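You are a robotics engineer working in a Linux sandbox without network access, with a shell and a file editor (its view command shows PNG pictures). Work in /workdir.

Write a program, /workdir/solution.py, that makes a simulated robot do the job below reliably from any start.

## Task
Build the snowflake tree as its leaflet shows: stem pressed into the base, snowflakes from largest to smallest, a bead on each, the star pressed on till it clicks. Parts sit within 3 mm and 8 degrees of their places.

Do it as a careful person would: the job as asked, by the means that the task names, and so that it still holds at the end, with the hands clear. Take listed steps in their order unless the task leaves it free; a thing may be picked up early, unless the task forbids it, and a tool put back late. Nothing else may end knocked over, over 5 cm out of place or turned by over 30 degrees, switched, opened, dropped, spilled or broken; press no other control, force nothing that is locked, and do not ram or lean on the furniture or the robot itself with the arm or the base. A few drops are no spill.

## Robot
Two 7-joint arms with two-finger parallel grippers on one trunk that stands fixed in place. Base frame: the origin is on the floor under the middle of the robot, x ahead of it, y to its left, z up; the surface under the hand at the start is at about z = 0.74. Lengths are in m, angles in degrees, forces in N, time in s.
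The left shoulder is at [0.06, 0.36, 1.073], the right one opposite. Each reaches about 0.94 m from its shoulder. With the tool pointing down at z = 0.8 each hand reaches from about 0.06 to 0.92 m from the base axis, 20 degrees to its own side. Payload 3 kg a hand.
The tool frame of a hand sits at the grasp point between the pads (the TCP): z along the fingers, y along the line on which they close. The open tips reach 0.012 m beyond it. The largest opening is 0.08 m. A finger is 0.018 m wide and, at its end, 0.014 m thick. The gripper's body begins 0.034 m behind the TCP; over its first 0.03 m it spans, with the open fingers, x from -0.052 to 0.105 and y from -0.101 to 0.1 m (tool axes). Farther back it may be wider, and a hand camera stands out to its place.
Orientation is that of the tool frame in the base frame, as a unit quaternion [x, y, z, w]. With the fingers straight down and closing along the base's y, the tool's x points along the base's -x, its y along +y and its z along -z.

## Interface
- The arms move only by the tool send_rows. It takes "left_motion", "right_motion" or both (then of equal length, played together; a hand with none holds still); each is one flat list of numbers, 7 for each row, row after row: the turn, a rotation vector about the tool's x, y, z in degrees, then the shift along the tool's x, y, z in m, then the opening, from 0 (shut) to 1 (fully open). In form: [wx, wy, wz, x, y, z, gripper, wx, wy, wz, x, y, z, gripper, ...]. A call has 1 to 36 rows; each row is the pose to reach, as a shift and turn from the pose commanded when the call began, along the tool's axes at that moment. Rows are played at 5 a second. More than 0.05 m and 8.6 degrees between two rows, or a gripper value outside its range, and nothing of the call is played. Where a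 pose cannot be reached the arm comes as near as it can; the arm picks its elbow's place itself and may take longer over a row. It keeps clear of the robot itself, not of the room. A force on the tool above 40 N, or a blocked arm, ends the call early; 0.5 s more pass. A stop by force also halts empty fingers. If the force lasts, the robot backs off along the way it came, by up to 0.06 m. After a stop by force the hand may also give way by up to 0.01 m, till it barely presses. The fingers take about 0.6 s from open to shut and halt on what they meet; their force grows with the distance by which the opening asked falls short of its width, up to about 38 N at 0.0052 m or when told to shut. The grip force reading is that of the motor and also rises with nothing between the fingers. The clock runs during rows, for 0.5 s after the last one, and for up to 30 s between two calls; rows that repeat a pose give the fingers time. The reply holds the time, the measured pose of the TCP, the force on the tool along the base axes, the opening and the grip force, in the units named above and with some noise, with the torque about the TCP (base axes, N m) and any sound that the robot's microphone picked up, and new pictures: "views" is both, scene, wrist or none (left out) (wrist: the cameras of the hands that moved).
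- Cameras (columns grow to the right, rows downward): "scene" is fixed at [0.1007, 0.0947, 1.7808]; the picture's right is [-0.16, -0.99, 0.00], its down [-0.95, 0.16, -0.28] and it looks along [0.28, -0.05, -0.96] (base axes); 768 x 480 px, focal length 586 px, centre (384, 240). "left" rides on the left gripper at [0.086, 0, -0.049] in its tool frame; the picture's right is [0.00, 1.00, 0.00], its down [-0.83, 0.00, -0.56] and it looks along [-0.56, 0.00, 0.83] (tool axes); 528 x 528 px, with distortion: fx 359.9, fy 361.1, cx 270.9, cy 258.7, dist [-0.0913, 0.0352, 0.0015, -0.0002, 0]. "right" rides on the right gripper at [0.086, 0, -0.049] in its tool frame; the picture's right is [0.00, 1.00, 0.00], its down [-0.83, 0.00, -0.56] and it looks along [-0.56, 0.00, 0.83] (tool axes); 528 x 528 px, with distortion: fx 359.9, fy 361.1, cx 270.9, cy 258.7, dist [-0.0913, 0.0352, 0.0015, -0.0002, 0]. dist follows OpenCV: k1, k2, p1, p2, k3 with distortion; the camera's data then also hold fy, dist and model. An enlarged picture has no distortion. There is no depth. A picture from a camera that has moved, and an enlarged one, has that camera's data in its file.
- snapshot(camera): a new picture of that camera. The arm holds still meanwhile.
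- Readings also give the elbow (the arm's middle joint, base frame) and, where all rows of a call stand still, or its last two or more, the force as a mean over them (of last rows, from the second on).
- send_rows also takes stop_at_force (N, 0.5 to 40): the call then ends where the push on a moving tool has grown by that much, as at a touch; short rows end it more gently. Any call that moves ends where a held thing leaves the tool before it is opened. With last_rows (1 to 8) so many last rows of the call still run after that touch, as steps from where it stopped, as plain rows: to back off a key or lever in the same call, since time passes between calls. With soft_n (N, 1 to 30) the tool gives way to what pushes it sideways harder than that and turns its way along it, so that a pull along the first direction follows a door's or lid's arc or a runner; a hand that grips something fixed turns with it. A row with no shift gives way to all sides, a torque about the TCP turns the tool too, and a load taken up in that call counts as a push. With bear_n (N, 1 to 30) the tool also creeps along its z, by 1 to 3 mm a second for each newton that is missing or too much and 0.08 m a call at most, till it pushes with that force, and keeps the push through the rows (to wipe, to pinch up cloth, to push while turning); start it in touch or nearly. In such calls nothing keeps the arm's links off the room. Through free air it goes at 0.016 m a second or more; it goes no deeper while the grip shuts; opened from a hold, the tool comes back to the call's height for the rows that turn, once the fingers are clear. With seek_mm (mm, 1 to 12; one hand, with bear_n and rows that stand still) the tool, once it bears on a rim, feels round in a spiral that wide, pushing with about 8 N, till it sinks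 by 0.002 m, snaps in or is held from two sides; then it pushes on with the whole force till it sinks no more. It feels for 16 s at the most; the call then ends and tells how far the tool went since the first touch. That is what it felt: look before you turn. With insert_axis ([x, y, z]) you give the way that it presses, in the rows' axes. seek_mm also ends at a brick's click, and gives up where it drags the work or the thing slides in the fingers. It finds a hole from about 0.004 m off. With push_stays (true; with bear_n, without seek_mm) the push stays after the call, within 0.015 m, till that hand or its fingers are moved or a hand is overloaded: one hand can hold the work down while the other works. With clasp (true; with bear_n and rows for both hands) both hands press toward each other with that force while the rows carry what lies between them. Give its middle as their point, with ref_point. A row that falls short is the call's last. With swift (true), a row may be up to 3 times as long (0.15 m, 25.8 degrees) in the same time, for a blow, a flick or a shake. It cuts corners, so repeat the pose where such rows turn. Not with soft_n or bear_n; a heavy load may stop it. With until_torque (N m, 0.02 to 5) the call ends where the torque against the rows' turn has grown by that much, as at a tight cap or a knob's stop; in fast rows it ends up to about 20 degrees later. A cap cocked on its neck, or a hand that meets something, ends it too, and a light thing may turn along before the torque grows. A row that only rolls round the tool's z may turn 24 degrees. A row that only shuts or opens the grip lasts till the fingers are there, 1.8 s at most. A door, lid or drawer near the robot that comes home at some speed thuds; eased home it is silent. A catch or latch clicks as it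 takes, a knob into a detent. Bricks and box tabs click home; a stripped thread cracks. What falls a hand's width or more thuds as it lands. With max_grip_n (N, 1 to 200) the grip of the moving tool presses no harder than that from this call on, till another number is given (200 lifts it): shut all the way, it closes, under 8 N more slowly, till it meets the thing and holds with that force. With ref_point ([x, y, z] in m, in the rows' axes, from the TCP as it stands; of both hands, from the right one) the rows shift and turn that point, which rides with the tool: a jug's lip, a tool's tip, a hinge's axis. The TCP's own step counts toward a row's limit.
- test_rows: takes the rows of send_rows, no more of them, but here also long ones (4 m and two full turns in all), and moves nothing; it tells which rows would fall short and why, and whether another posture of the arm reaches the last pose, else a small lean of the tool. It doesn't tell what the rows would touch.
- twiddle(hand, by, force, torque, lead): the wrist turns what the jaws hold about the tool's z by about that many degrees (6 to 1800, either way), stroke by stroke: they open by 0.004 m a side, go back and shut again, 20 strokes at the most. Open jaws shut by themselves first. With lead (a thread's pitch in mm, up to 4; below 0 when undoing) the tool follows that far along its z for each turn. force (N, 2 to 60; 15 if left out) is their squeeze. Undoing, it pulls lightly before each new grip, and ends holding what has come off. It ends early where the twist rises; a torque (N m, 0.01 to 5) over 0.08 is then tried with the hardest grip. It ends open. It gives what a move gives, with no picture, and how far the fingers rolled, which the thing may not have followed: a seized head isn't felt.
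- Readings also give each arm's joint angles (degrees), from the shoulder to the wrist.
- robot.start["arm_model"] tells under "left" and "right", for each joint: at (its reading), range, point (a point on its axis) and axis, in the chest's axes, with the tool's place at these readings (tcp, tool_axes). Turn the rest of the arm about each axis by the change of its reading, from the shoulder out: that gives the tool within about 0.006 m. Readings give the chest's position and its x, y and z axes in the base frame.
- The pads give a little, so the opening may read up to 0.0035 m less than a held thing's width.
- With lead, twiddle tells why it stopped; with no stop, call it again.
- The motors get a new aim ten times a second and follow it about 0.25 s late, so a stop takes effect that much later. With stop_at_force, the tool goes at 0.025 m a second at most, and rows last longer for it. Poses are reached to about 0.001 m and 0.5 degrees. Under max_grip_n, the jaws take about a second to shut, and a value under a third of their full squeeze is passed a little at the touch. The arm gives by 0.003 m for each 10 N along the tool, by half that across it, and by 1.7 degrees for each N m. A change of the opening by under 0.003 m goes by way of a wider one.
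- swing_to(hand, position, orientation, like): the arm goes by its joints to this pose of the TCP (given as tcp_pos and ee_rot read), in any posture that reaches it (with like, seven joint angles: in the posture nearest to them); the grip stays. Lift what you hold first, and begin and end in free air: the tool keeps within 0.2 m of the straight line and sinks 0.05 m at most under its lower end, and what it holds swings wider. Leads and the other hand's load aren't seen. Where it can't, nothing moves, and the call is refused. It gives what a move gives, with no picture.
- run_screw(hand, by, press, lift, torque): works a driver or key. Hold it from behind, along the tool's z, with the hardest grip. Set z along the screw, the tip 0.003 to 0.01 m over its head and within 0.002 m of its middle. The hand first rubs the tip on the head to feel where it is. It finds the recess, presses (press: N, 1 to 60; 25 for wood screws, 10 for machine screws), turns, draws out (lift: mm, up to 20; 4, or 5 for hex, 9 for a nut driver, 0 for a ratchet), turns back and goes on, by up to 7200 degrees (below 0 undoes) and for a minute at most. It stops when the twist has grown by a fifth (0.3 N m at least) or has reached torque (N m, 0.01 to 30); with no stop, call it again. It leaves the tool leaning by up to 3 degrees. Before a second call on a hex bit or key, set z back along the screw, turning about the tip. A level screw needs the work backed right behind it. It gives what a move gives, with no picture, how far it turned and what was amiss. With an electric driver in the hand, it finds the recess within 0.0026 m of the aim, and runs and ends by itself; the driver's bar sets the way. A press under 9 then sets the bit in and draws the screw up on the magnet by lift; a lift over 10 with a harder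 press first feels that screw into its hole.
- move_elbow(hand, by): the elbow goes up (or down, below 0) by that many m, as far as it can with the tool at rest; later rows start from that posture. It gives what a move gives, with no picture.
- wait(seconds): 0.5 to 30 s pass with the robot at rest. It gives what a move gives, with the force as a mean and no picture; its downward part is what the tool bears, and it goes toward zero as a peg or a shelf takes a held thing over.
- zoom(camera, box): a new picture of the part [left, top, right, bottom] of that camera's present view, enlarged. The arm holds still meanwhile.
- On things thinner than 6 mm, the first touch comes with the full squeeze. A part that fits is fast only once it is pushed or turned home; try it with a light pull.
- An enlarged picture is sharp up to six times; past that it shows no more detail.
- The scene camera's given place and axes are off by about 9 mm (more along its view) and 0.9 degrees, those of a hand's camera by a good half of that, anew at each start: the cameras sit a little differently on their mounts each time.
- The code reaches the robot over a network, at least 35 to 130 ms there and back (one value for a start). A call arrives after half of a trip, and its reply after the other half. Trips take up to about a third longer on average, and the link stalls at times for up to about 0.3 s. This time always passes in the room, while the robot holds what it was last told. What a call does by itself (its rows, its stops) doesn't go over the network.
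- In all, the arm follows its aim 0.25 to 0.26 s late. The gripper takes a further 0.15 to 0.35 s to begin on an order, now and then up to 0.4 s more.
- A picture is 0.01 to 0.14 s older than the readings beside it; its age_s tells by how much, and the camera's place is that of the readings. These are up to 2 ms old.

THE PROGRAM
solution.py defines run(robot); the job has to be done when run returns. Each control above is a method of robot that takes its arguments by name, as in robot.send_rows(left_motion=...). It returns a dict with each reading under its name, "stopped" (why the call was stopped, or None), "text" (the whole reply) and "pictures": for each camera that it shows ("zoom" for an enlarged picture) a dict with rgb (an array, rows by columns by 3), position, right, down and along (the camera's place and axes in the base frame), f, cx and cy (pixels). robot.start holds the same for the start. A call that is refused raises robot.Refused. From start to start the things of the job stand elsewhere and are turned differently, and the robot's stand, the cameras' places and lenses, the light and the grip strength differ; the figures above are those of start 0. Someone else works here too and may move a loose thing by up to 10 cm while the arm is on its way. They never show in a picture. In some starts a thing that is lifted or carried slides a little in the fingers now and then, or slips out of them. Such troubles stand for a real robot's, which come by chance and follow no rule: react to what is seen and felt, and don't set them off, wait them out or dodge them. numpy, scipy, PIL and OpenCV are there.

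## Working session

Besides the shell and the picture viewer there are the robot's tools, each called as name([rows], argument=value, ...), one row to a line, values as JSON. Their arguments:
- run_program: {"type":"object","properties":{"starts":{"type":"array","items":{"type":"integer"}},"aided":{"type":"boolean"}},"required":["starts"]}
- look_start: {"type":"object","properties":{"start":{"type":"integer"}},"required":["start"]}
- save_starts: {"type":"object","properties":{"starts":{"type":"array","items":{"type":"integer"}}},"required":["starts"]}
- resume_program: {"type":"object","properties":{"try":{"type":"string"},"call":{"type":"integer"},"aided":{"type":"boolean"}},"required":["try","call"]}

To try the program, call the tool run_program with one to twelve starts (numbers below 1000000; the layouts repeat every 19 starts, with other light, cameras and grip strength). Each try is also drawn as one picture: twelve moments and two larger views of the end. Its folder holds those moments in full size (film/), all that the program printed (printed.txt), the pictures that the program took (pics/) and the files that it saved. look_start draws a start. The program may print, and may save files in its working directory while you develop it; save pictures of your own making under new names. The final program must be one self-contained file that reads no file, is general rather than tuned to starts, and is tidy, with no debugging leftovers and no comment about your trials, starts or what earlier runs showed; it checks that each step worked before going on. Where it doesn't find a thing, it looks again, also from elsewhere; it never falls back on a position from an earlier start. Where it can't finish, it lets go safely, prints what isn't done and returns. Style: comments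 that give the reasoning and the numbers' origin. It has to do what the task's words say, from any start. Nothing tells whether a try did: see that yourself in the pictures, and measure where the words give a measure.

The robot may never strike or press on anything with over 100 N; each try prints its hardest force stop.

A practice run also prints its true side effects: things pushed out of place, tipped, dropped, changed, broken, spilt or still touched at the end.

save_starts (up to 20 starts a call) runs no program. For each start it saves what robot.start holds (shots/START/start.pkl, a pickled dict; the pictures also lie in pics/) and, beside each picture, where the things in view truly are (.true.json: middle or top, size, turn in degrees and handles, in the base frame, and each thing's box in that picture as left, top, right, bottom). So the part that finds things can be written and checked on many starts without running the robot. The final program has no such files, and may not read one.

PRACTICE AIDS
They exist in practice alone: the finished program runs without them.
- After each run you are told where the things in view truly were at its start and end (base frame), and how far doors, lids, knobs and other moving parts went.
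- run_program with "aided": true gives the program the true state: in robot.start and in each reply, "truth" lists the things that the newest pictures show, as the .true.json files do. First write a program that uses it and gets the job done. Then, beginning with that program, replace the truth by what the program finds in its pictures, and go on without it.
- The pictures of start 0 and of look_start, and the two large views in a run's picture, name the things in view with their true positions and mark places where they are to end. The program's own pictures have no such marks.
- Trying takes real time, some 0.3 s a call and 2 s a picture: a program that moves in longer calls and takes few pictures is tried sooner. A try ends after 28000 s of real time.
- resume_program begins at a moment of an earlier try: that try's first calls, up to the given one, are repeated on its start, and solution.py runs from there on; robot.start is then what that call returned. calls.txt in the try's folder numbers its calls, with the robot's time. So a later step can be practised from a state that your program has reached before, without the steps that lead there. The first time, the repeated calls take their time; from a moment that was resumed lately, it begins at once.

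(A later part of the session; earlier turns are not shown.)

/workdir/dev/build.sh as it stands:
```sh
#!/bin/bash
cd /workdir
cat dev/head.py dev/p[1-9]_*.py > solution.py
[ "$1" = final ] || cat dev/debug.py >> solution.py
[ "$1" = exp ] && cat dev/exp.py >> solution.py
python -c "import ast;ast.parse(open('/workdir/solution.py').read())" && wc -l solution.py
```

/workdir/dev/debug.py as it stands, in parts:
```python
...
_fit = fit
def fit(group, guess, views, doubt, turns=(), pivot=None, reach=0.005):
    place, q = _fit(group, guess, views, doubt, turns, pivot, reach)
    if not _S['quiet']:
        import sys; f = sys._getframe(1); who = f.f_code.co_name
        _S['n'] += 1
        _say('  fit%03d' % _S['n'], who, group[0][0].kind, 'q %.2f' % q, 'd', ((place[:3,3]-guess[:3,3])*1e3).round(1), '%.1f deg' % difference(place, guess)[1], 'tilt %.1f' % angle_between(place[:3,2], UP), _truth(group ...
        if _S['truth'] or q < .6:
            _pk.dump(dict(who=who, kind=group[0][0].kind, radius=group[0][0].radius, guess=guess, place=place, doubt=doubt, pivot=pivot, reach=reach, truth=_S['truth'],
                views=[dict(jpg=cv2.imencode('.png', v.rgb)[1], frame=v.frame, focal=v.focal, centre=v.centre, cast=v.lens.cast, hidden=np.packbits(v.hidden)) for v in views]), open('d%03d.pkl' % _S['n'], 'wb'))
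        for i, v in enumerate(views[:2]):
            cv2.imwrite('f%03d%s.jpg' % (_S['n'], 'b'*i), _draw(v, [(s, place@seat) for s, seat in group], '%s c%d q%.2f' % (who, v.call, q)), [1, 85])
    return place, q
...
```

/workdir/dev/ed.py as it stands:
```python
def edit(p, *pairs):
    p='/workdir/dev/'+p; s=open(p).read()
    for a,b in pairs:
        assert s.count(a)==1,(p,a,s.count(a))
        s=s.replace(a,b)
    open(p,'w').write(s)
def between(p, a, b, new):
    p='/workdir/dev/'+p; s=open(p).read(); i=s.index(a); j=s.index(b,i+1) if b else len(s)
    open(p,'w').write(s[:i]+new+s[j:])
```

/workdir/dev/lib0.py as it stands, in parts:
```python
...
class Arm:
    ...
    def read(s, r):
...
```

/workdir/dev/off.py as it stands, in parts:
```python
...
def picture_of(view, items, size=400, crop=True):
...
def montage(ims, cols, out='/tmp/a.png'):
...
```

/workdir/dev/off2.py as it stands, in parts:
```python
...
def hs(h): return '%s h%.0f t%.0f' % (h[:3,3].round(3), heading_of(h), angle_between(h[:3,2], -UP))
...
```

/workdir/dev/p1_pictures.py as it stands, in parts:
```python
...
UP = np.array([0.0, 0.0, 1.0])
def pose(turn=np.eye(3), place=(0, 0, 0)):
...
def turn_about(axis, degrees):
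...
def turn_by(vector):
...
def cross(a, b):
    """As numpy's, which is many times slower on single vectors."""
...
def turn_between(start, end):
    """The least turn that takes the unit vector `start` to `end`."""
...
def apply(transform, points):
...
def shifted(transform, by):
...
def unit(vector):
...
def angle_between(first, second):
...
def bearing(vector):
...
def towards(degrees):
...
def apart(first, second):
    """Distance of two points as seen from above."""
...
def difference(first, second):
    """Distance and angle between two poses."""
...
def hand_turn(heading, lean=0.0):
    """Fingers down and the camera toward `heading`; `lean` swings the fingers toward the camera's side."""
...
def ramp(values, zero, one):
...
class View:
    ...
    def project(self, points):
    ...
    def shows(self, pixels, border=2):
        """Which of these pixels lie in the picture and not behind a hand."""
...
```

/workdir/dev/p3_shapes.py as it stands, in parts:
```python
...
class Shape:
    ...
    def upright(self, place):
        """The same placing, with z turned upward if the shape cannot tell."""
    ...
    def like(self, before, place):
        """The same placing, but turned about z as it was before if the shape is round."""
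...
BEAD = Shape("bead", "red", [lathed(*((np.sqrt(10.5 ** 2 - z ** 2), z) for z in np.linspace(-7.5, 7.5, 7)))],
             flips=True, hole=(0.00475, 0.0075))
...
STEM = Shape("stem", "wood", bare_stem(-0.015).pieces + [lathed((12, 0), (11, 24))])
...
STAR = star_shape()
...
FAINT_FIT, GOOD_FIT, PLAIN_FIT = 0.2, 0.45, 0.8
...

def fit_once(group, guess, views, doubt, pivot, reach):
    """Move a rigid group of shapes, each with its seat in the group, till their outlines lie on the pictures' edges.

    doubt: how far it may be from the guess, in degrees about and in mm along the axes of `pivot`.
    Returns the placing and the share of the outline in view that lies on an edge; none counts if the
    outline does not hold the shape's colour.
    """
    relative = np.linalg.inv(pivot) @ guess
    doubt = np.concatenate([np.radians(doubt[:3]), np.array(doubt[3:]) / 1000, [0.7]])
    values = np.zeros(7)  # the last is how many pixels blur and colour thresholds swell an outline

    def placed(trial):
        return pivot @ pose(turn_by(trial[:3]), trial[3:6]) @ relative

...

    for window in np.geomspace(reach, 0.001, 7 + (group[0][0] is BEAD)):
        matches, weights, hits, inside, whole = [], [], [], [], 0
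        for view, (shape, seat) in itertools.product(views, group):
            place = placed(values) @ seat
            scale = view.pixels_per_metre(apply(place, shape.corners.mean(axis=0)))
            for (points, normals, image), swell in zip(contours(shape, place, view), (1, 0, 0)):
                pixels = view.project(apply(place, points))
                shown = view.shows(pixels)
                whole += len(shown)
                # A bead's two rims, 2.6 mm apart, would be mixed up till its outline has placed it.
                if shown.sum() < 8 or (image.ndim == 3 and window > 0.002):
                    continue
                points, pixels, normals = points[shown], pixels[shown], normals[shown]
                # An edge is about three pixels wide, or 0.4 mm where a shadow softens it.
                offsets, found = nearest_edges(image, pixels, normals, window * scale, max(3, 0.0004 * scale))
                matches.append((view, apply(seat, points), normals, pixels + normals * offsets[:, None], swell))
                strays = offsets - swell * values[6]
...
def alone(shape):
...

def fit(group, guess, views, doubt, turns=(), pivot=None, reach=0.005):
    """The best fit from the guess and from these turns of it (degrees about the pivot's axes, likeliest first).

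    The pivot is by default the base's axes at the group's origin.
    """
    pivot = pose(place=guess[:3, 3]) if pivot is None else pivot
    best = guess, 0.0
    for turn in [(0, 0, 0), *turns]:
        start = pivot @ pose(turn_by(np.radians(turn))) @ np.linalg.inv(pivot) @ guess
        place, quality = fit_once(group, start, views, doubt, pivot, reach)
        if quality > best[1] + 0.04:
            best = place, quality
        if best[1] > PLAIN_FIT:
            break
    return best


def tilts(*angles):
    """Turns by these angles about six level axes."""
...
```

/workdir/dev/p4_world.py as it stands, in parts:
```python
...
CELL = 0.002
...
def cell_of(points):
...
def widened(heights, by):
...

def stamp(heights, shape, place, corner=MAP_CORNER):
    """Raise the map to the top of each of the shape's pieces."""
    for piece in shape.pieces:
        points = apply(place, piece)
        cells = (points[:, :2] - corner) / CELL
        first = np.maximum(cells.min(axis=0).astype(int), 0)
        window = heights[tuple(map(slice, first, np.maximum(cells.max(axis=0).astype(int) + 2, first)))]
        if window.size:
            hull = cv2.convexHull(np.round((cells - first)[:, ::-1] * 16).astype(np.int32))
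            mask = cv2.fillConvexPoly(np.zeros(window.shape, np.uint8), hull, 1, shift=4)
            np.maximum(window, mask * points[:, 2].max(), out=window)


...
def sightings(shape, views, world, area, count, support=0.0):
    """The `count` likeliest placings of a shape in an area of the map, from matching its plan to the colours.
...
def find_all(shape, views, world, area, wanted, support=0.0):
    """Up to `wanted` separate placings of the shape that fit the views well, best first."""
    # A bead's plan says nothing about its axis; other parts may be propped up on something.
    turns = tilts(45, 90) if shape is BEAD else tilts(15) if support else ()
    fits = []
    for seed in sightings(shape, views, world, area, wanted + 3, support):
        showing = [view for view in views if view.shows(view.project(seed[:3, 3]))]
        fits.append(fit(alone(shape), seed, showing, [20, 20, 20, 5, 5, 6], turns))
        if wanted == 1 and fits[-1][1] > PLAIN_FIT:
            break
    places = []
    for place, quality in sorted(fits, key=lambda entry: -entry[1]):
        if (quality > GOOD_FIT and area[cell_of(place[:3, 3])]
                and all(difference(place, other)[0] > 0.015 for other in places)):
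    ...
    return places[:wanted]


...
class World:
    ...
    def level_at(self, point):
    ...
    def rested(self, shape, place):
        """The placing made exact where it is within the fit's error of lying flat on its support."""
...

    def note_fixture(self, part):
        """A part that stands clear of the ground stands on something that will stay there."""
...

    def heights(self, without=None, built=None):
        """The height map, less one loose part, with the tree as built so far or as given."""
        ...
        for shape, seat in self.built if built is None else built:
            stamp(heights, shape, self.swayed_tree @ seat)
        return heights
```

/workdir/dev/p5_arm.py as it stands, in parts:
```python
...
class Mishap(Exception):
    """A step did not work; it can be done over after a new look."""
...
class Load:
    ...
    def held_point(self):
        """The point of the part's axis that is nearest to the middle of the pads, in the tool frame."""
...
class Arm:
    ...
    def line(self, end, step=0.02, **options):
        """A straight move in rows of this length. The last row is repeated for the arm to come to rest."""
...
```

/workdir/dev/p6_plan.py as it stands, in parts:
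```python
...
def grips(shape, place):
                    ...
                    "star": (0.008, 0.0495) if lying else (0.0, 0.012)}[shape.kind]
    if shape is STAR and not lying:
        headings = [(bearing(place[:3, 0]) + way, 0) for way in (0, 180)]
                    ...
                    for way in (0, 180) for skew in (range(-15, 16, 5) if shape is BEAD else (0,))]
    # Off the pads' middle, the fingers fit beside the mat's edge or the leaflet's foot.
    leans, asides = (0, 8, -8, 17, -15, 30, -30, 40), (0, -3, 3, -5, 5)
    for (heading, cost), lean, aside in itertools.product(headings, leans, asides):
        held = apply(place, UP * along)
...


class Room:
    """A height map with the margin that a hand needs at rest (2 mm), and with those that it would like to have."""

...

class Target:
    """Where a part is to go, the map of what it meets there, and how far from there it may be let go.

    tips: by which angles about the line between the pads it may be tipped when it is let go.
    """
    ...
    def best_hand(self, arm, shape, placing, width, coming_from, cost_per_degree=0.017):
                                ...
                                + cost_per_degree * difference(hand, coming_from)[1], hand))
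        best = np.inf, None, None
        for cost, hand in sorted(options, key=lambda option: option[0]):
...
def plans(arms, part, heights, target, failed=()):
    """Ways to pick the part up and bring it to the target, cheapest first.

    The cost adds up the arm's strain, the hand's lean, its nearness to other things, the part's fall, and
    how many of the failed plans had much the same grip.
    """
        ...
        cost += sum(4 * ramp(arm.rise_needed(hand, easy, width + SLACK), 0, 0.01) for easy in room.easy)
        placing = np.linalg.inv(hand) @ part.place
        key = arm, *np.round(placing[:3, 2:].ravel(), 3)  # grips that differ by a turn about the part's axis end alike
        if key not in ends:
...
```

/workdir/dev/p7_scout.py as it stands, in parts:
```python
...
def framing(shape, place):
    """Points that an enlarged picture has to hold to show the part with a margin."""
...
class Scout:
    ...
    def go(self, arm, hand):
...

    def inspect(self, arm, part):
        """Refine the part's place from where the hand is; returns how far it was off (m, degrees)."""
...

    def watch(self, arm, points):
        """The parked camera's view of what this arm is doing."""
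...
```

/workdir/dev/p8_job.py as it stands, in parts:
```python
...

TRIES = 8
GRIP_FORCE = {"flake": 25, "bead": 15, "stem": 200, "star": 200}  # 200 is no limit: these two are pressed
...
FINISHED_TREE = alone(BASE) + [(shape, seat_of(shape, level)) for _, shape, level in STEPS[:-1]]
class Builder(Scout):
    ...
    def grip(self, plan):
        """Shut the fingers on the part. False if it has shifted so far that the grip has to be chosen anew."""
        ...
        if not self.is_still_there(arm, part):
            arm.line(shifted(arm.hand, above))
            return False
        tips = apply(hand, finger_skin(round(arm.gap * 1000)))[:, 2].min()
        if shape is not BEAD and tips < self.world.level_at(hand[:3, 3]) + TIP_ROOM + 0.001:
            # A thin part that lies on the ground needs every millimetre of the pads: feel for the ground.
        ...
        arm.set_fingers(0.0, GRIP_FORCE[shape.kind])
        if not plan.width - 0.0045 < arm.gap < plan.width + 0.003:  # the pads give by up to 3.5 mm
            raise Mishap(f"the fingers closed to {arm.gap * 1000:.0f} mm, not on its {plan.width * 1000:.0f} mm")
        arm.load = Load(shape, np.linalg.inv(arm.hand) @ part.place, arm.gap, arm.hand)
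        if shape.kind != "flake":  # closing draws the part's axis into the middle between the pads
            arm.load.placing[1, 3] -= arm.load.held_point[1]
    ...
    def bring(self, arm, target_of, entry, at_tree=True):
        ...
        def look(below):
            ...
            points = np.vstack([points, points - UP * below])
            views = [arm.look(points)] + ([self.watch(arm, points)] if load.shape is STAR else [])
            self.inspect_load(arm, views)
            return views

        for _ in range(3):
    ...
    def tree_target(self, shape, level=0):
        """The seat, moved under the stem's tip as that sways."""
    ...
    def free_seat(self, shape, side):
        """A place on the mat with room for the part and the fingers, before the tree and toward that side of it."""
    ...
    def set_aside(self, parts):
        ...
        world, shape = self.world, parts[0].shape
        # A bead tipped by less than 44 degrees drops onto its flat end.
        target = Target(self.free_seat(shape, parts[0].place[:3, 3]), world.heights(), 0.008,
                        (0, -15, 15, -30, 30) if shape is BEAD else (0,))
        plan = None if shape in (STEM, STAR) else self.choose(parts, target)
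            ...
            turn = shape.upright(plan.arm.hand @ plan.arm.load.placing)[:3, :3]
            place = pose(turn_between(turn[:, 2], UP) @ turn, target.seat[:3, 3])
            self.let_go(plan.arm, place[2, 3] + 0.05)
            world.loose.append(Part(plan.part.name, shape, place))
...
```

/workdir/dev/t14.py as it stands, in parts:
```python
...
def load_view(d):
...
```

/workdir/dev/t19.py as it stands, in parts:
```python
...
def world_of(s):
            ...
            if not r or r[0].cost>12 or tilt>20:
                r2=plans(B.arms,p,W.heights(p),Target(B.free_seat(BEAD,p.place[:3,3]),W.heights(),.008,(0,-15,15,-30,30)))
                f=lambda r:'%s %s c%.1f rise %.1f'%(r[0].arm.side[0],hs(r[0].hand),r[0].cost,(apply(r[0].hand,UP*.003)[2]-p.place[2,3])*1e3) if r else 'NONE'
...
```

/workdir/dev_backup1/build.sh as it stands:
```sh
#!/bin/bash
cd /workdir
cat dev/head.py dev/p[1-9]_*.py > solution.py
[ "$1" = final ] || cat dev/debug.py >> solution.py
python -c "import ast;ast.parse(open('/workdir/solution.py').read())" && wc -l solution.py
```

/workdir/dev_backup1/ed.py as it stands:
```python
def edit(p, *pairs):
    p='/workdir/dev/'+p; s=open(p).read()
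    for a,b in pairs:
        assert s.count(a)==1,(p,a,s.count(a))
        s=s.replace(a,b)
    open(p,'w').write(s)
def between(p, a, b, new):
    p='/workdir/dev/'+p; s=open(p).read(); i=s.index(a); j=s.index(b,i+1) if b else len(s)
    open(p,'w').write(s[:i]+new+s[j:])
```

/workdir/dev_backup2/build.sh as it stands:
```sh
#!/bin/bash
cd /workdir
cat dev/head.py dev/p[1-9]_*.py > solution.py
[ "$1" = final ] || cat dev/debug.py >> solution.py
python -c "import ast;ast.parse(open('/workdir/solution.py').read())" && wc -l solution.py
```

```bash
cd /workdir; python dev/mont.py /tmp/m.png 3 400 0 runs/018_start9/f003.jpg runs/018_start7/f093.jpg runs/018_start7/f094.jpg; cat dev/off.py
```

```text
import json, glob, time, sys, os
for f in ('head','p1_pictures','p2_calib','p3_shapes','p4_world'):
    if os.path.exists(f'/workdir/dev/{f}.py'): exec(open(f'/workdir/dev/{f}.py').read())
np.set_printoptions(precision=4, suppress=True, linewidth=170)
def pic(path):
    p = json.load(open(path[:-4]+'.json')); p['rgb'] = cv2.imread(path)[..., ::-1]; return p
def truth(s):
    T={}
    for f in glob.glob(f'/workdir/shots/{s%19}/pics/*.true.json'):
        for t in json.load(open(f))['things']: T[(t['name'],tuple(t['centre']))]=t
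    return list(T.values())
def picture_of(view, items, size=400, crop=True):
    im = view.rgb[..., ::-1].copy(); pts=[]
    for shape, place in items:
        for P,_,_ in contours(shape,place,view):
            if len(P): pts.append(view.project(apply(place,P[::1+len(P)//70])))
    pts=np.vstack(pts); lo,hi=np.clip(pts.min(0),0,528),np.clip(pts.max(0),0,528)
    c=(lo+hi)/2; h=max((hi-lo).max()*.62,20) if crop else 264
    if not crop: c=view.size/2
    k=size/(2*h); M=np.array([[k,0,size/2-k*c[0]],[0,k,size/2-k*c[1]]])
    im[view.hidden>0]=im[view.hidden>0]*.6+np.array([100,0,0])
    im=cv2.warpAffine(im,M,(size,size),flags=cv2.INTER_CUBIC)
    for p in pts@M[:,:2].T+M[:,2]:
        if abs(p).max()<5000: cv2.circle(im,(int(p[0]*16),int(p[1]*16)),12,(255,255,0),-1,cv2.LINE_AA,4)
    return im
def montage(ims, cols, out='/tmp/a.png'):
    ims=list(ims)
    while len(ims)%cols: ims.append(ims[0]*0)
    cv2.imwrite(out,np.vstack([np.hstack(ims[i:i+cols]) for i in range(0,len(ims),cols)]))
_init=View.__init__
def _keep(self,picture,lens):
    _init(self,picture,lens); rgb=np.ascontiguousarray(picture['rgb'])
    if 'dist' in picture: rgb=cv2.undistort(rgb,np.array([[self.focal[0],0,self.centre[0]],[0,self.focal[1],self.centre[1]],[0,0,1]]),np.asarray(picture['dist'],float))
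    self.rgb=rgb
View.__init__=_keep
def survey(run):
    V={}
    for side in ('left','right'):
        fs = sorted(glob.glob(f'runs/{run}/pics/*_{side}.png'))[1:7]
        lens = Lens(); vs = [View(pic(f), lens) for f in fs]; vs[0].learn_cast(); calibrate(vs[1:],lens); V[side]=vs
    return V
```

View /tmp/m.png

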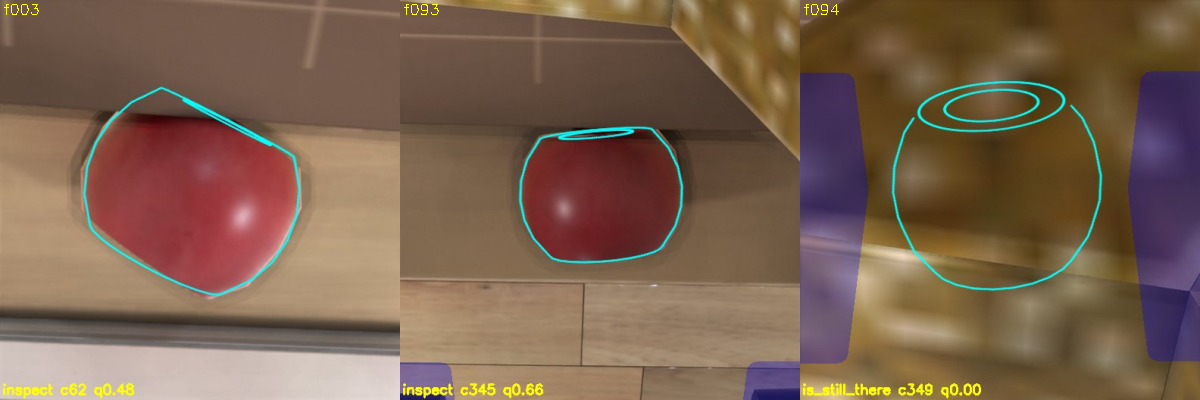

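```bash
cd /workdir; cat > dev/t23.py <<'EOF'
exec(open('/workdir/dev/t19.py').read())
exec(open('/workdir/dev/t14.py').read().split("if __name__")[0].split('\n',1)[1])
for s,run,n in ((9,'018_start9',3),(7,'018_start7',93),(7,'018_start7',94)):
    B,W=world_of(s); d=pickle.load(open(f'runs/{run}/d{n:03d}.pkl','rb')); v=load_view(d['views'][0])
    t=min([t for t in d['truth'] if 'bead' in t['name']],key=lambda t:np.linalg.norm(t['centre']-d['guess'][:3,3]))
    print(t, 'guess',d['guess'][:3,2],d['guess'][:3,3],'fit',d['place'][:3,2],d['place'][:3,3],'eye',v.eye)
    print('local',apply(np.linalg.inv(W.mat),t['centre']))
EOF
python dev/t23.py
```

```text
{'name': 'red wooden bead', 'centre': [0.826, -0.139, 0.751], 'size': [0.021, 0.021, 0.015], 'yaw': 108.0, 'tilt': 55, 'foot_top_z': [0.735, 0.766]} guess [-0.915  -0.0868  0.3941] [ 0.8252 -0.1384  0.752 ] fit [-0.7265  0.3896 -0.566 ] [ 0.828  -0.1389  0.7484] eye [ 0.7522 -0.1444  0.8227]
local [ 0.1749 -0.0596 -0.0005]
{'name': 'red wooden bead', 'centre': [0.473, -0.216, 0.75], 'size': [0.021, 0.021, 0.015], 'yaw': -155.0, 'tilt': 54, 'foot_top_z': [0.736, 0.765]} guess [-0.8181 -0.1066  0.5651] [ 0.4711 -0.2156  0.7479] fit [-0.8225 -0.114   0.5573] [ 0.471  -0.2156  0.7479] eye [ 0.5652 -0.2115  0.8528]
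local [-0.1772 -0.1861 -0.0014]
{'name': 'red wooden bead', 'centre': [0.473, -0.216, 0.75], 'size': [0.021, 0.021, 0.015], 'yaw': -155.0, 'tilt': 54, 'foot_top_z': [0.736, 0.765]} guess [-0.8225 -0.114   0.5573] [ 0.471  -0.2156  0.7479] fit [-0.8225 -0.114   0.5573] [ 0.471  -0.2156  0.7479] eye [ 0.5651 -0.2119  0.8123]
local [-0.1772 -0.1861 -0.0014]
```

```bash
cd /workdir; rm -rf dev_backup3; cp -r dev dev_backup3; cat > /tmp/e.py <<'EOF'
exec(open('/workdir/dev/ed.py').read())
edit('p3_shapes.py',
('''def fit_once(group, guess, views, doubt, pivot, reach):''','''def fit_once(group, guess, views, doubt, pivot, reach, heights):'''),
('''    doubt: how far it may be from the guess, in degrees about and in mm along the axes of `pivot`.
''','''    doubt: how far it may be from the guess, in degrees about and in mm along the axes of `pivot`.
    heights: a map of the things that may hide some of it, or None.
'''),
('''                shown = view.shows(pixels)
''','''                shown = view.shows(pixels) & (heights is None or in_sight(apply(place, points), view.eye, heights))
'''),
('''def fit(group, guess, views, doubt, turns=(), pivot=None, reach=0.005):''','''def fit(group, guess, views, doubt, turns=(), pivot=None, reach=0.005, heights=None):'''),
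('''fit_once(group, start, views, doubt, pivot, reach)''','''fit_once(group, start, views, doubt, pivot, reach, heights)'''),
)
edit('p4_world.py',
('''def stamp(heights, shape''','''def in_sight(points, eye, heights):
    """Which of these points are not hidden from the eye by what the map has within 15 cm of them."""
    rays = points[:, None] + unit(eye - points)[:, None] * np.geomspace(0.003, 0.15, 30)[:, None]
    return np.all(heights[cell_of(rays)] < rays[..., 2] + 0.001, axis=1)


def stamp(heights, shape'''),
)
edit('debug.py',
('''def fit(group, guess, views, doubt, turns=(), pivot=None, reach=0.005):
    place, q = _fit(group, guess, views, doubt, turns, pivot, reach)''','''def fit(group, guess, views, doubt, turns=(), pivot=None, reach=0.005, heights=None):
    place, q = _fit(group, guess, views, doubt, turns, pivot, reach, heights)'''))
EOF
python /tmp/e.py
cat > dev/t23.py <<'EOF'
exec(open('/workdir/dev/t19.py').read())
exec(open('/workdir/dev/t14.py').read().split("if __name__")[0].split('\n',1)[1])
ims=[]
for s,run,n in ((9,'018_start9',3),(7,'018_start7',93),(7,'018_start7',94)):
    B,W=world_of(s); d=pickle.load(open(f'runs/{run}/d{n:03d}.pkl','rb')); v=load_view(d['views'][0])
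    t=min([t for t in d['truth'] if 'bead' in t['name']],key=lambda t:np.linalg.norm(t['centre']-d['guess'][:3,3]))
    part=min(W.loose,key=lambda p:apart(p.place[:3,3],t['centre']))
    for wd in (None,0,.002,.004):
        H=None if wd is None else widened(W.heights(part),wd)
        g=shifted(d['guess'],[0,0,0]) if s==9 else part.place
        t0=time.process_time()
        p,q=fit(alone(BEAD),g,[v],d['doubt'],tilts(20,45,70,90) if n!=94 else (),None,d['reach'],H)
        print(s,n,wd,'q %.2f'%q,'err',((p[:3,3]-t['centre'])*1e3).round(1),'axis',BEAD.upright(p)[:3,2].round(2),'cpu %.1f'%(time.process_time()-t0), 'sight', None if H is None else in_sight(apply(p,BEAD.corners),v.eye,H).mean().round(2))
        ims.append(picture_of(v,[(BEAD,p)],250))
montage(ims,4)
EOF
python dev/t23.py
```

```text
9 3 None q 0.48 err [ 2.   0.1 -2.6] axis [ 0.73 -0.39  0.57] cpu 2.0 sight None
9 3 0 q 0.60 err [ 2.6 -0.1 -2.6] axis [ 0.52 -0.52  0.68] cpu 2.9 sight 0.96
9 3 0.002 q 0.72 err [ 0.8 -0.  -1.8] axis [ 0.69 -0.47  0.55] cpu 2.8 sight 0.9
9 3 0.004 q 0.76 err [ 0.8 -0.1 -1.6] axis [ 0.66 -0.47  0.58] cpu 2.8 sight 0.86
7 93 None q 0.66 err [-1.3  0.4 -1.4] axis [-0.82 -0.11  0.56] cpu 1.8 sight None
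7 93 0 q 0.66 err [-1.3  0.4 -1.4] axis [-0.82 -0.11  0.56] cpu 2.5 sight 0.99
7 93 0.002 q 0.64 err [-1.2  0.4 -1.3] axis [-0.82 -0.11  0.56] cpu 2.5 sight 0.95
7 93 0.004 q 0.70 err [-1.3  0.4 -1.3] axis [-0.81 -0.1   0.58] cpu 2.4 sight 0.79
7 94 None q 0.00 err [ 0.8  0.7 -0.4] axis [-0.8  -0.08  0.59] cpu 0.1 sight None
7 94 0 q 0.00 err [ 0.8  0.7 -0.4] axis [-0.8  -0.08  0.59] cpu 0.0 sight 0.01
7 94 0.002 q 0.00 err [ 0.8  0.7 -0.4] axis [-0.8  -0.08  0.59] cpu 0.0 sight 0.0
7 94 0.004 q 0.00 err [ 0.8  0.7 -0.4] axis [-0.8  -0.08  0.59] cpu 0.0 sight 0.0
```

View /tmp/a.png

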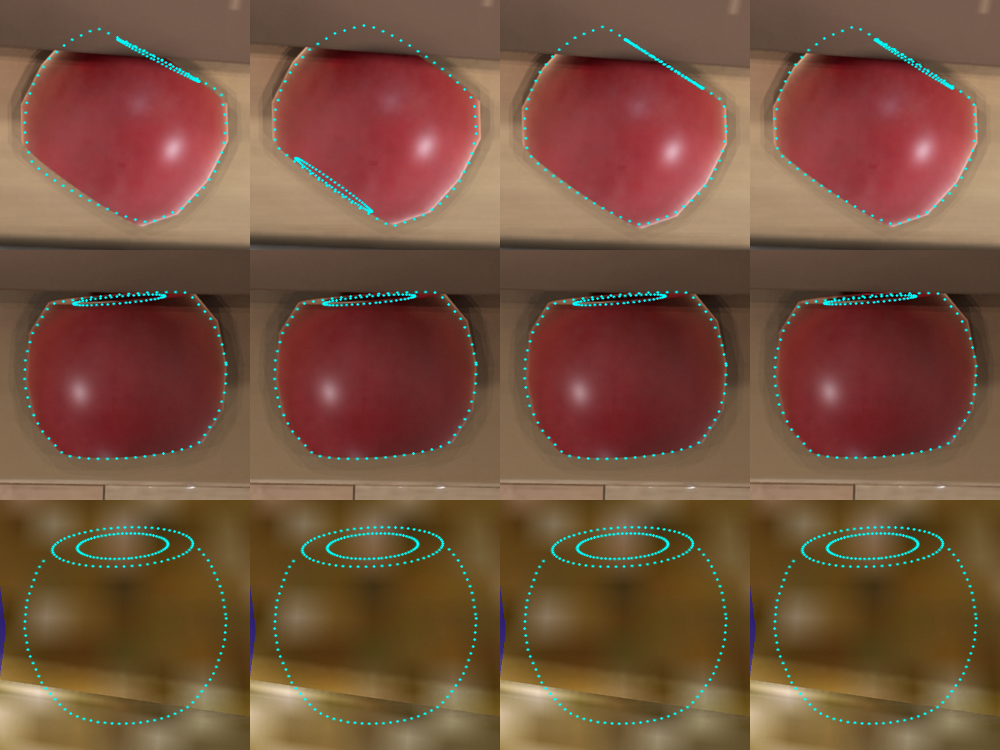

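```bash
cd /workdir; cat > /tmp/e.py <<'EOF'
exec(open('/workdir/dev/ed.py').read())
edit('p4_world.py',
('''    fits = []
    for seed in sightings(shape, views, world, area, wanted + 3, support):
        showing = [view for view in views if view.shows(view.project(seed[:3, 3]))]
        fits.append(fit(alone(shape), seed, showing, [20, 20, 20, 5, 5, 6], turns))
''','''    fits, heights = [], world.blinds()
    for seed in sightings(shape, views, world, area, wanted + 3, support):
        showing = [view for view in views if view.shows(view.project(seed[:3, 3]))]
        fits.append(fit(alone(shape), seed, showing, [20, 20, 20, 5, 5, 6], turns, heights=heights))
'''),
('''    def note_fixture(self, part):''','''    def grounded(self, shape, place, eye):
        """One view tells distance poorly. Move the part along the line of sight onto the ground, if that is near."""
        lowest = min(apply(place, shape.corners), key=lambda corner: corner[2])
        rise, sight = self.level_at(lowest) - lowest[2], place[:3, 3] - eye
        return shifted(place, sight * rise / sight[2]) if abs(rise) < 0.005 else place

    def note_fixture(self, part):'''),
('''            stamp(heights, shape, self.swayed_tree @ seat)
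        return heights
''','''            stamp(heights, shape, self.swayed_tree @ seat)
        return heights

    def blinds(self, part=None):
        """What may hide that part from a camera: the height map without it, widened by the map's error."""
        return widened(self.heights(part), CELL)
'''))
between('p7_scout.py','    def inspect(self, arm, part):','    def watch(self','''    def look_at(self, arm, part):
        """A list of one enlarged view of a loose part, or an empty one if other things hide two thirds of it."""
        eye = (arm.hand @ arm.mount)[:3, 3]
        in_view = in_sight(apply(part.place, part.shape.corners), eye, self.world.blinds(part)).mean() > 0.33
        return [arm.look(framing(part.shape, part.place))] if in_view else []

    def inspect(self, arm, part):
        """Refine the part's place from where the hand is; returns how far it was off (m, degrees)."""
        world, shape, before = self.world, part.shape, part.place
        place, views, heights = before, self.look_at(arm, part), world.blinds(part)
        if views and shape is BEAD:  # the way its axis points is plain only from near by
            place, _ = fit(alone(shape), place, views, [8, 8, 8, 5, 5, 1.5], tilts(20, 45, 70, 90), None, 0.008, heights)
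            place = world.grounded(shape, world.rested(shape, shape.upright(place)), views[0].eye)
        if views:  # one view tells little about height and tilt, so these stay nearly as they are
            place, quality = fit(alone(shape), place, views, [1, 1, 8, 5, 5, 0.3], reach=0.008, heights=heights)
            if quality < GOOD_FIT:
                raise Mishap("it is not where it was seen")
            part.place = world.rested(shape, shape.like(before, place))
        return difference(before, part.place)

    def is_still_there(self, arm, part):
        """A last look with the fingers round the part, where it is shaded and may be half hidden."""
        views = self.look_at(arm, part)
        place, quality = fit(alone(part.shape), part.place, views, [1, 1, 3, 2, 2, 0.3], heights=self.world.blinds(part))
        return not views or (quality > FAINT_FIT and difference(place, part.place)[0] < 0.0035)

''')
edit('p6_plan.py',
('''        placing = np.linalg.inv(hand) @ part.place
        key =''','''        cost += 6 * (1 - in_sight(apply(part.place, part.shape.corners[::7]), (hand @ arm.mount)[:3, 3], room.tight).mean())
        placing = np.linalg.inv(hand) @ part.place
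        key ='''),
('''its nearness to other things, the part's fall, and
    how many of the failed plans had much the same grip.''','''its nearness to other things, how much of the part these
    hide from the camera, the part's fall, and how many of the failed plans had much the same grip.'''))
edit('p8_job.py',
('''            arm.line(shifted(arm.hand, above))
            return False
        tips''','''            arm.line(shifted(arm.hand, above))
            self.failed.append(plan)
            return False
        tips'''),
('TRIES = 8','TRIES = 10'))
edit('debug.py',("        if _S['truth'] or q < .6:","        if views and (_S['truth'] or q < .6):"))
EOF
python /tmp/e.py; dev/build.sh; mkdir -p worlds_old; cp worlds/* worlds_old/; time python dev/t18.py 018_start9 018_start7 018_start0 018_start4 018_start10 018_start14
```

```text
1911 solution.py
mat [ 0.6513 -0.0795  0.7513] 0.01 q 0.88 018_start9 unfound [] true q [0.67 0.82 0.84 0.86 0.87 0.88 0.91] false q [] others min 0.60 cpu 37
mat [ 0.6498 -0.0294  0.7516] 0.13 q 0.89 018_start7 unfound [] true q [0.8  0.81 0.89 0.9  0.9  0.92 0.99] false q [] others min 0.68 cpu 27
mat [0.4499 0.0207 0.7512] 0.01 q 0.89 018_start0 unfound [] true q [0.96 0.98 0.98 0.98 0.99 0.99 0.99] false q [] others min 0.74 cpu 27
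mat [0.5998 0.0206 0.7512] 0.03 q 0.92 018_start4 unfound [] true q [0.81 0.84 0.85 0.85 0.86 0.86 0.87] false q [] others min 0.63 cpu 37
mat [0.55   0.0194 0.7515] -0.10 q 0.93 018_start10 unfound [] true q [0.83 0.86 0.87 0.88 0.89 0.9  0.92] false q [] others min 0.58 cpu 46
mat [ 0.4993 -0.0296  0.7514] 0.01 q 0.92 018_start14 unfound [] true q [0.94 0.95 0.95 0.96 0.97 0.98 1.  ] false q [] others min 0.69 cpu 43
real	4m50.194s
user	4m46.417s
sys	0m10.197s
```

```bash
cd /workdir; python - <<'EOF'
exec(open('/workdir/dev/t19.py').read())
for s in (9,7):
    B,W=world_of(s)
    for p in W.loose:
        if p.shape is BEAD and angle_between(p.place[:3,2],UP)>5: print(s,p.place[:3,3],p.place[:3,2])
EOF
time python dev/t19.py 9 7 6 12 1 2 18 15
```

```text
9 [ 0.8099 -0.0005  0.7599] [ 0.1916 -0.0275  0.9811]
9 [ 0.8253 -0.1384  0.7513] [-0.8938 -0.0413  0.4465]
7 [ 0.6316 -0.4243  0.7471] [0.0174 0.2432 0.9698]
7 [ 0.4738 -0.2157  0.7498] [-0.7987 -0.0355  0.6007]
9 loc [159.  79.   9.] tilt 11/-8 l [ 0.809 -0.001  0.768] h180 t15 c12.5 rise 5.5 | aside r [ 0.809 -0.001  0.768] h-0 t17 c8.6 rise 5.7
9 loc [ -23. -189.    8.] tilt 0/-30 r [ 0.627 -0.27   0.769] h-135 t30 c15.6 rise 7.8 | aside r [ 0.627 -0.27   0.769] h-135 t30 c17.6 rise 7.8
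9 loc [174. -59.  -0.] tilt 63/-177 NONE | aside r [ 0.828 -0.138  0.76 ] h-177 t8 c17.9 rise 5.3
7 loc [-176. -186.   -2.] tilt 53/-177 r [ 0.471 -0.216  0.755] h-177 t0 c12.8 rise 1.8 | aside r [ 0.47  -0.216  0.756] h-177 t8 c13.1 rise 3.0
6 loc [189. 185.  -1.] tilt 24/164 l [0.838 0.155 0.756] h164 t15 c10.6 rise 3.2 | aside l [0.838 0.155 0.756] h164 t15 c9.0 rise 3.2
6 loc [  -2. -114.    8.] tilt 0/-135 NONE | aside l [ 0.647 -0.14   0.769] h105 t30 c24.1 rise 7.8
1 loc [201.  -4.  -3.] tilt 16/178 NONE | aside r [ 0.847 -0.134  0.756] h178 t15 c7.4 rise 5.0
2 loc [134.   9.   8.] tilt 0/84 l [ 0.733 -0.022  0.768] h45 t15 c13.5 rise 6.5 | aside r [ 0.734 -0.021  0.766] h0 t0 c2.1 rise 4.5
15 loc [-2. 74.  7.] tilt 0/95 l [0.449 0.095 0.77 ] h-105 t30 c14.3 rise 7.8 | aside r [0.448 0.094 0.767] h-90 t0 c2.4 rise 4.5
real	3m42.898s
user	3m41.385s
sys	0m1.510s
```

```bash
cd /workdir; cat > /tmp/e.py <<'EOF'
exec(open('/workdir/dev/ed.py').read())
between('p6_plan.py','    if shape is STAR and not lying:','    # Off the pads','''    axis = place[:3, 2]
    headings = [bearing(place[:3, 0] if shape is STAR and not lying else axis) + way for way in (0, 180)]
    if shape is BEAD or (shape is STEM and axis[2] > 0.97):
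        headings += range(0, 360, 15)
''')
between('p6_plan.py','    for (heading, cost), lean, aside in','class Room','''    for heading, lean, aside in itertools.product(headings, leans, asides):
        # The pads should close across the axis. A bead is round up to 45 degrees off that; 33 leave a margin.
        askew = abs(towards(heading + 90) @ axis)
        if askew < np.sin(np.radians(33)):
            held = apply(place, UP * along)
            pads = pose(hand_turn(heading, lean), held + towards(heading) * aside / 1000)
            yield pads, held, width, 12 * askew + abs(lean) / 12 + aside ** 2 / 6


''')
between('p6_plan.py','    tips: by which angles','        best = np.inf, None, None','''    most_tip: by how much it may be tipped when it is let go, to keep the hand nearer to upright.
    """

    def __init__(self, seat, heights, most_fall, most_tip=0):
        self.seat, self.room, self.most_fall, self.most_tip = seat, Room(heights), most_fall, most_tip

    def best_hand(self, arm, shape, placing, width, coming_from, cost_per_degree=0.017):
        """The cheapest hand pose that seats a part so held: (cost, pose, how far above it the hand has to stop)."""
        options = []
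        for flip, spin in itertools.product((0, 180) if shape.flips else (0,), range(0, 360, shape.step or 15)):
            turn = placing[:3, :3] @ turn_about("x", flip)
            tip = min(self.most_tip, angle_between(turn[:, 2], -UP))
            tipped = pose(turn_by(unit(cross(turn[:, 2], -UP)) * np.radians(tip)) @ turn, placing[:3, 3])
            hand = self.seat @ pose(turn_about("z", spin)) @ np.linalg.inv(tipped)
            if hand[2, 2] < 0.1:
                strain = max(arm.strain(hand), arm.strain(shifted(hand, UP * (self.most_fall + 0.035))))
                options.append((strain + angle_between(hand[:3, 2], -UP) / 12 + tip / 12
                                + cost_per_degree * difference(hand, coming_from)[1], hand))
''')
edit('p8_job.py',('''world.heights(), 0.008,
                        (0, -15, 15, -30, 30) if shape is BEAD else (0,))''','''world.heights(), 0.008,
                        25 if shape is BEAD else 0)'''))
edit('t19.py',('.008,(0,-15,15,-30,30))','.008,25)'))
EOF
python /tmp/e.py; dev/build.sh
cat > dev/t24.py <<'EOF'
exec(open('/workdir/dev/t19.py').read())
B,W=world_of(9); tg=B.tree_target(BEAD,6)
p=min(W.loose,key=lambda p:apart(p.place[:3,3],(.826,-.139)))
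f=lambda r:'%s %s c%.1f rise %.1f -> %s fall %.1f'%(r[0].arm.side[0],hs(r[0].hand),r[0].cost,(apply(r[0].hand,UP*.003)[2]-p.place[2,3])*1e3,hs(r[0].end),r[0].fall*1e3) if r else 'NONE'
for ax in ((.67,-.47,.57),(.5,-.65,.57),(.82,0,.57),(-.82,0,.57),(0,.82,.57)):
  for x in (.8255,.8265):
    p.place=pose(turn_between(UP,unit(np.array(ax))),[x,-.139,.7498]); t0=time.process_time()
    r=plans(B.arms,p,W.heights(p,FINISHED_TREE),tg)
    r2=plans(B.arms,p,W.heights(p),Target(B.free_seat(BEAD,p.place[:3,3]),W.heights(),.008,25))
    print(ax,x,f(r),'| aside',f(r2),'cpu %.0f'%(time.process_time()-t0),flush=True)
EOF
python dev/t24.py
```

```text
1912 solution.py
(0.67, -0.47, 0.57) 0.8255 NONE | aside NONE cpu 3
(0.67, -0.47, 0.57) 0.8265 NONE | aside NONE cpu 3
(0.5, -0.65, 0.57) 0.8255 NONE | aside NONE cpu 3
(0.5, -0.65, 0.57) 0.8265 NONE | aside NONE cpu 3
(0.82, 0, 0.57) 0.8255 NONE | aside NONE cpu 3
(0.82, 0, 0.57) 0.8265 NONE | aside NONE cpu 3
(-0.82, 0, 0.57) 0.8255 NONE | aside r [ 0.828 -0.139  0.759] h180 t8 c16.6 rise 6.4 -> [ 0.585 -0.174  0.766] h-120 t22 fall 3.2 cpu 3
(-0.82, 0, 0.57) 0.8265 NONE | aside r [ 0.826 -0.139  0.758] h180 t8 c17.4 rise 5.7 -> [ 0.583 -0.176  0.767] h-105 t22 fall 2.3 cpu 3
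(0, 0.82, 0.57) 0.8255 NONE | aside NONE cpu 2
(0, 0.82, 0.57) 0.8265 NONE | aside NONE cpu 2
```

```bash
cd /workdir; cat > /tmp/e.py <<'EOF'
exec(open('/workdir/dev/ed.py').read())
between('p6_plan.py','    most_tip: by how much','        best = np.inf, None, None','''    tips: by how much it may be tipped when it is let go, to keep the hand nearer to upright.
    """

    def __init__(self, seat, heights, most_fall, tips=(0,)):
        self.seat, self.room, self.most_fall, self.tips = seat, Room(heights), most_fall, tips

    def best_hand(self, arm, shape, placing, width, coming_from, cost_per_degree=0.017):
        """The cheapest hand pose that seats a part so held: (cost, pose, how far above it the hand has to stop)."""
        options = []
        for flip in (0, 180) if shape.flips else (0,):
            turn = placing[:3, :3] @ turn_about("x", flip)
            tips = {min(tip, angle_between(turn[:, 2], -UP)) for tip in self.tips}
            for tip, spin in itertools.product(tips, range(0, 360, shape.step or 15)):
                tipped = pose(turn_by(unit(cross(turn[:, 2], -UP)) * np.radians(tip)) @ turn, placing[:3, 3])
                hand = self.seat @ pose(turn_about("z", spin)) @ np.linalg.inv(tipped)
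                if hand[2, 2] < 0.1:
                    strain = max(arm.strain(hand), arm.strain(shifted(hand, UP * (self.most_fall + 0.035))))
                    options.append((strain + angle_between(hand[:3, 2], -UP) / 12 + (tip / 15) ** 2
                                    + cost_per_degree * difference(hand, coming_from)[1], hand))
''')
edit('p8_job.py',('''                        25 if shape is BEAD else 0)''','''                        (0, 20, 35, 90) if shape is BEAD else (0,))'''),
('''        # A bead tipped by less than 44 degrees drops onto its flat end.''','''        # A bead tipped by less than 44 degrees drops onto its flat end; else it lies as it is let go.'''),
('''            place = pose(turn_between(turn[:, 2], UP) @ turn, target.seat[:3, 3])
''','''            if angle_between(turn[:, 2], UP) < 44:
                turn = turn_between(turn[:, 2], UP) @ turn
            place = pose(turn, [*target.seat[:2, 3], world.mat[2, 3] - (shape.corners @ turn.T)[:, 2].min()])
'''))
edit('t19.py',('.008,25)','.008,(0,20,35,90))'))
edit('t24.py',('.008,25)','.008,(0,20,35,90))'))
EOF
python /tmp/e.py; dev/build.sh; python dev/t24.py
```

```text
1915 solution.py
(0.67, -0.47, 0.57) 0.8255 NONE | aside r [ 0.828 -0.139  0.759] h180 t8 c26.9 rise 6.4 -> [ 0.582 -0.178  0.768] h-178 t27 fall 7.3 cpu 3
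(0.67, -0.47, 0.57) 0.8265 NONE | aside r [ 0.826 -0.139  0.758] h180 t8 c35.5 rise 5.7 -> [ 0.582 -0.179  0.767] h-88 t0 fall 0.0 cpu 2
(0.5, -0.65, 0.57) 0.8255 NONE | aside NONE cpu 2
(0.5, -0.65, 0.57) 0.8265 NONE | aside NONE cpu 2
(0.82, 0, 0.57) 0.8255 NONE | aside r [ 0.828 -0.139  0.759] h180 t8 c23.4 rise 6.4 -> [ 0.581 -0.18   0.769] h-165 t28 fall 0.6 cpu 2
(0.82, 0, 0.57) 0.8265 NONE | aside r [ 0.826 -0.139  0.758] h180 t8 c24.0 rise 5.7 -> [ 0.579 -0.182  0.767] h-150 t28 fall 2.4 cpu 3
(-0.82, 0, 0.57) 0.8255 NONE | aside r [ 0.828 -0.139  0.759] h180 t8 c16.7 rise 6.4 -> [ 0.586 -0.173  0.765] h-120 t27 fall 4.1 cpu 2
(-0.82, 0, 0.57) 0.8265 NONE | aside r [ 0.826 -0.139  0.758] h180 t8 c17.3 rise 5.7 -> [ 0.584 -0.176  0.766] h-120 t27 fall 3.0 cpu 2
(0, 0.82, 0.57) 0.8255 NONE | aside NONE cpu 2
(0, 0.82, 0.57) 0.8265 NONE | aside NONE cpu 1
```

```bash
cd /workdir; cat > /tmp/e.py <<'EOF'
exec(open('/workdir/dev/ed.py').read())
between('p6_plan.py','        # The pads should close across','class Room','''        # The pads should close across the axis. A bead is round up to 45 degrees off that; beyond, it turns
        # till its flat ends meet the pads, which is good only for setting it aside.
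        askew = abs(towards(heading + 90) @ axis)
        pads = pose(hand_turn(heading, lean), held + towards(heading) * aside / 1000)
        yield pads, held, width, 12 * askew + 20 * ramp(askew, 0.55, 0.7) + abs(lean) / 12 + aside ** 2 / 6


''')
edit('p6_plan.py',('    axis = place[:3, 2]\n','    axis, held = place[:3, 2], apply(place, UP * along)\n'))
edit('p8_job.py',('''        if not plan.width - 0.0045 < arm.gap < plan.width + 0.003:  # the pads give by up to 3.5 mm
''','''        least = BEAD.top - BEAD.bottom if shape is BEAD else plan.width
        if not least - 0.0045 < arm.gap < plan.width + 0.003:  # the pads give by up to 3.5 mm
'''),
('''        if shape.kind != "flake":  # closing draws''','''        if shape is BEAD and arm.gap < least + 0.001:  # by its flat ends
            arm.load.placing[:3, :3] = turn_about("x", 90)
        elif shape.kind != "flake":  # closing draws'''))
EOF
python /tmp/e.py; dev/build.sh; python dev/t24.py; grep -h "send_rows" runs/018_start0/log.txt | head -5 | cut -c1-200; grep -h "held_point" dev/p*.py
```

```text
1917 solution.py
(0.67, -0.47, 0.57) 0.8255 NONE | aside r [ 0.828 -0.139  0.759] h180 t8 c26.9 rise 6.4 -> [ 0.582 -0.178  0.768] h-178 t27 fall 7.3 cpu 4
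(0.67, -0.47, 0.57) 0.8265 NONE | aside r [ 0.826 -0.139  0.758] h180 t8 c35.5 rise 5.7 -> [ 0.582 -0.179  0.767] h-88 t0 fall 0.0 cpu 3
(0.5, -0.65, 0.57) 0.8255 NONE | aside r [ 0.828 -0.139  0.759] h180 t8 c50.2 rise 6.4 -> [ 0.583 -0.176  0.768] h-102 t0 fall 0.0 cpu 4
(0.5, -0.65, 0.57) 0.8265 NONE | aside r [ 0.826 -0.139  0.758] h180 t8 c50.6 rise 5.7 -> [ 0.582 -0.179  0.767] h-87 t0 fall 0.0 cpu 5
(0.82, 0, 0.57) 0.8255 NONE | aside r [ 0.828 -0.139  0.759] h180 t8 c23.4 rise 6.4 -> [ 0.581 -0.18   0.769] h-165 t28 fall 0.6 cpu 3
(0.82, 0, 0.57) 0.8265 NONE | aside r [ 0.826 -0.139  0.758] h180 t8 c24.0 rise 5.7 -> [ 0.579 -0.182  0.767] h-150 t28 fall 2.4 cpu 3
(-0.82, 0, 0.57) 0.8255 NONE | aside r [ 0.828 -0.139  0.759] h180 t8 c16.7 rise 6.4 -> [ 0.586 -0.173  0.765] h-120 t27 fall 4.1 cpu 3
(-0.82, 0, 0.57) 0.8265 NONE | aside r [ 0.826 -0.139  0.758] h180 t8 c17.3 rise 5.7 -> [ 0.584 -0.176  0.766] h-120 t27 fall 3.0 cpu 3
(0, 0.82, 0.57) 0.8255 NONE | aside r [ 0.828 -0.139  0.759] h180 t8 c56.2 rise 6.4 -> [ 0.585 -0.183  0.768] h131 t0 fall 0.0 cpu 4
(0, 0.82, 0.57) 0.8265 NONE | aside r [ 0.826 -0.139  0.758] h180 t8 c56.0 rise 5.7 -> [ 0.583 -0.181  0.767] h131 t0 fall 0.0 cpu 4
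[79 164s]     send_rows right {'stop_at_force': 4} [0.4904, 0.0205, 0.9337] [-0.1, -0.5, -1.9] 0.0062 stopped in row 14 (right hand): the force on the tool changed by as much as was asked; the command
[81 170s]     send_rows right {'stop_at_force': 16} [0.492, 0.0208, 0.9262] [-0.8, -0.2, 8.7] 0.0062 None heard: snap
[82 172s]     send_rows right {'stop_at_force': 16} [0.4918, 0.0217, 0.9252] [-0.3, -0.2, 1.2] 0.0062 stopped in row 5 (right hand): the force on the tool changed by as much as was asked; the commande
[204 410s]     send_rows left {'stop_at_force': 3} [0.3768, 0.2136, 0.7671] [0.0, -0.1, -0.5] 0.0553 stopped in row 19 (left hand): the force on the tool changed by as much as was asked; the commanded
[206 412s]     send_rows left {'stop_at_force': 3} [0.3761, 0.2136, 0.7672] [0.4, 0.3, 0.1] 0.0553 stopped in row 2 (left hand): the force on the tool changed by as much as was asked; the commanded po
    def held_point(self):
            arm.load.placing[1, 3] -= arm.load.held_point[1]
        off = (apply(arm.hand, load.held_point) - world.tree[:3, 3]) * [1, 1, 0]
```

```bash
cd /workdir; cat > /tmp/e.py <<'EOF'
exec(open('/workdir/dev/ed.py').read())
edit('p8_job.py',('''        if shape is BEAD and arm.gap < least + 0.001:  # by its flat ends
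            arm.load.placing[:3, :3] = turn_about("x", 90)
        elif shape.kind != "flake":  # closing draws the part's axis into the middle between the pads
            arm.load.placing[1, 3] -= arm.load.held_point[1]
''','''        if shape.kind != "flake":  # closing draws the part into the middle between the pads
            arm.load.placing[1, 3] -= arm.load.placing[1, 3] if shape is BEAD else arm.load.held_point[1]
        if shape is BEAD and arm.gap < least + 0.001:  # by its flat ends
            arm.load.placing[:3, :3] = turn_about("x", 90)
'''),
('''            views = [arm.look(points)] + ([self.watch(arm, points)] if load.shape is STAR else [])
            self.inspect_load''','''            views = [arm.look(points)]
            if load.shape is STAR or arm.hand[2, 2] > -0.6:  # the hand's own camera then sees too little
                views.append(self.watch(arm, points))
            self.inspect_load'''))
EOF
python /tmp/e.py; dev/build.sh
```

```text
1919 solution.py
```

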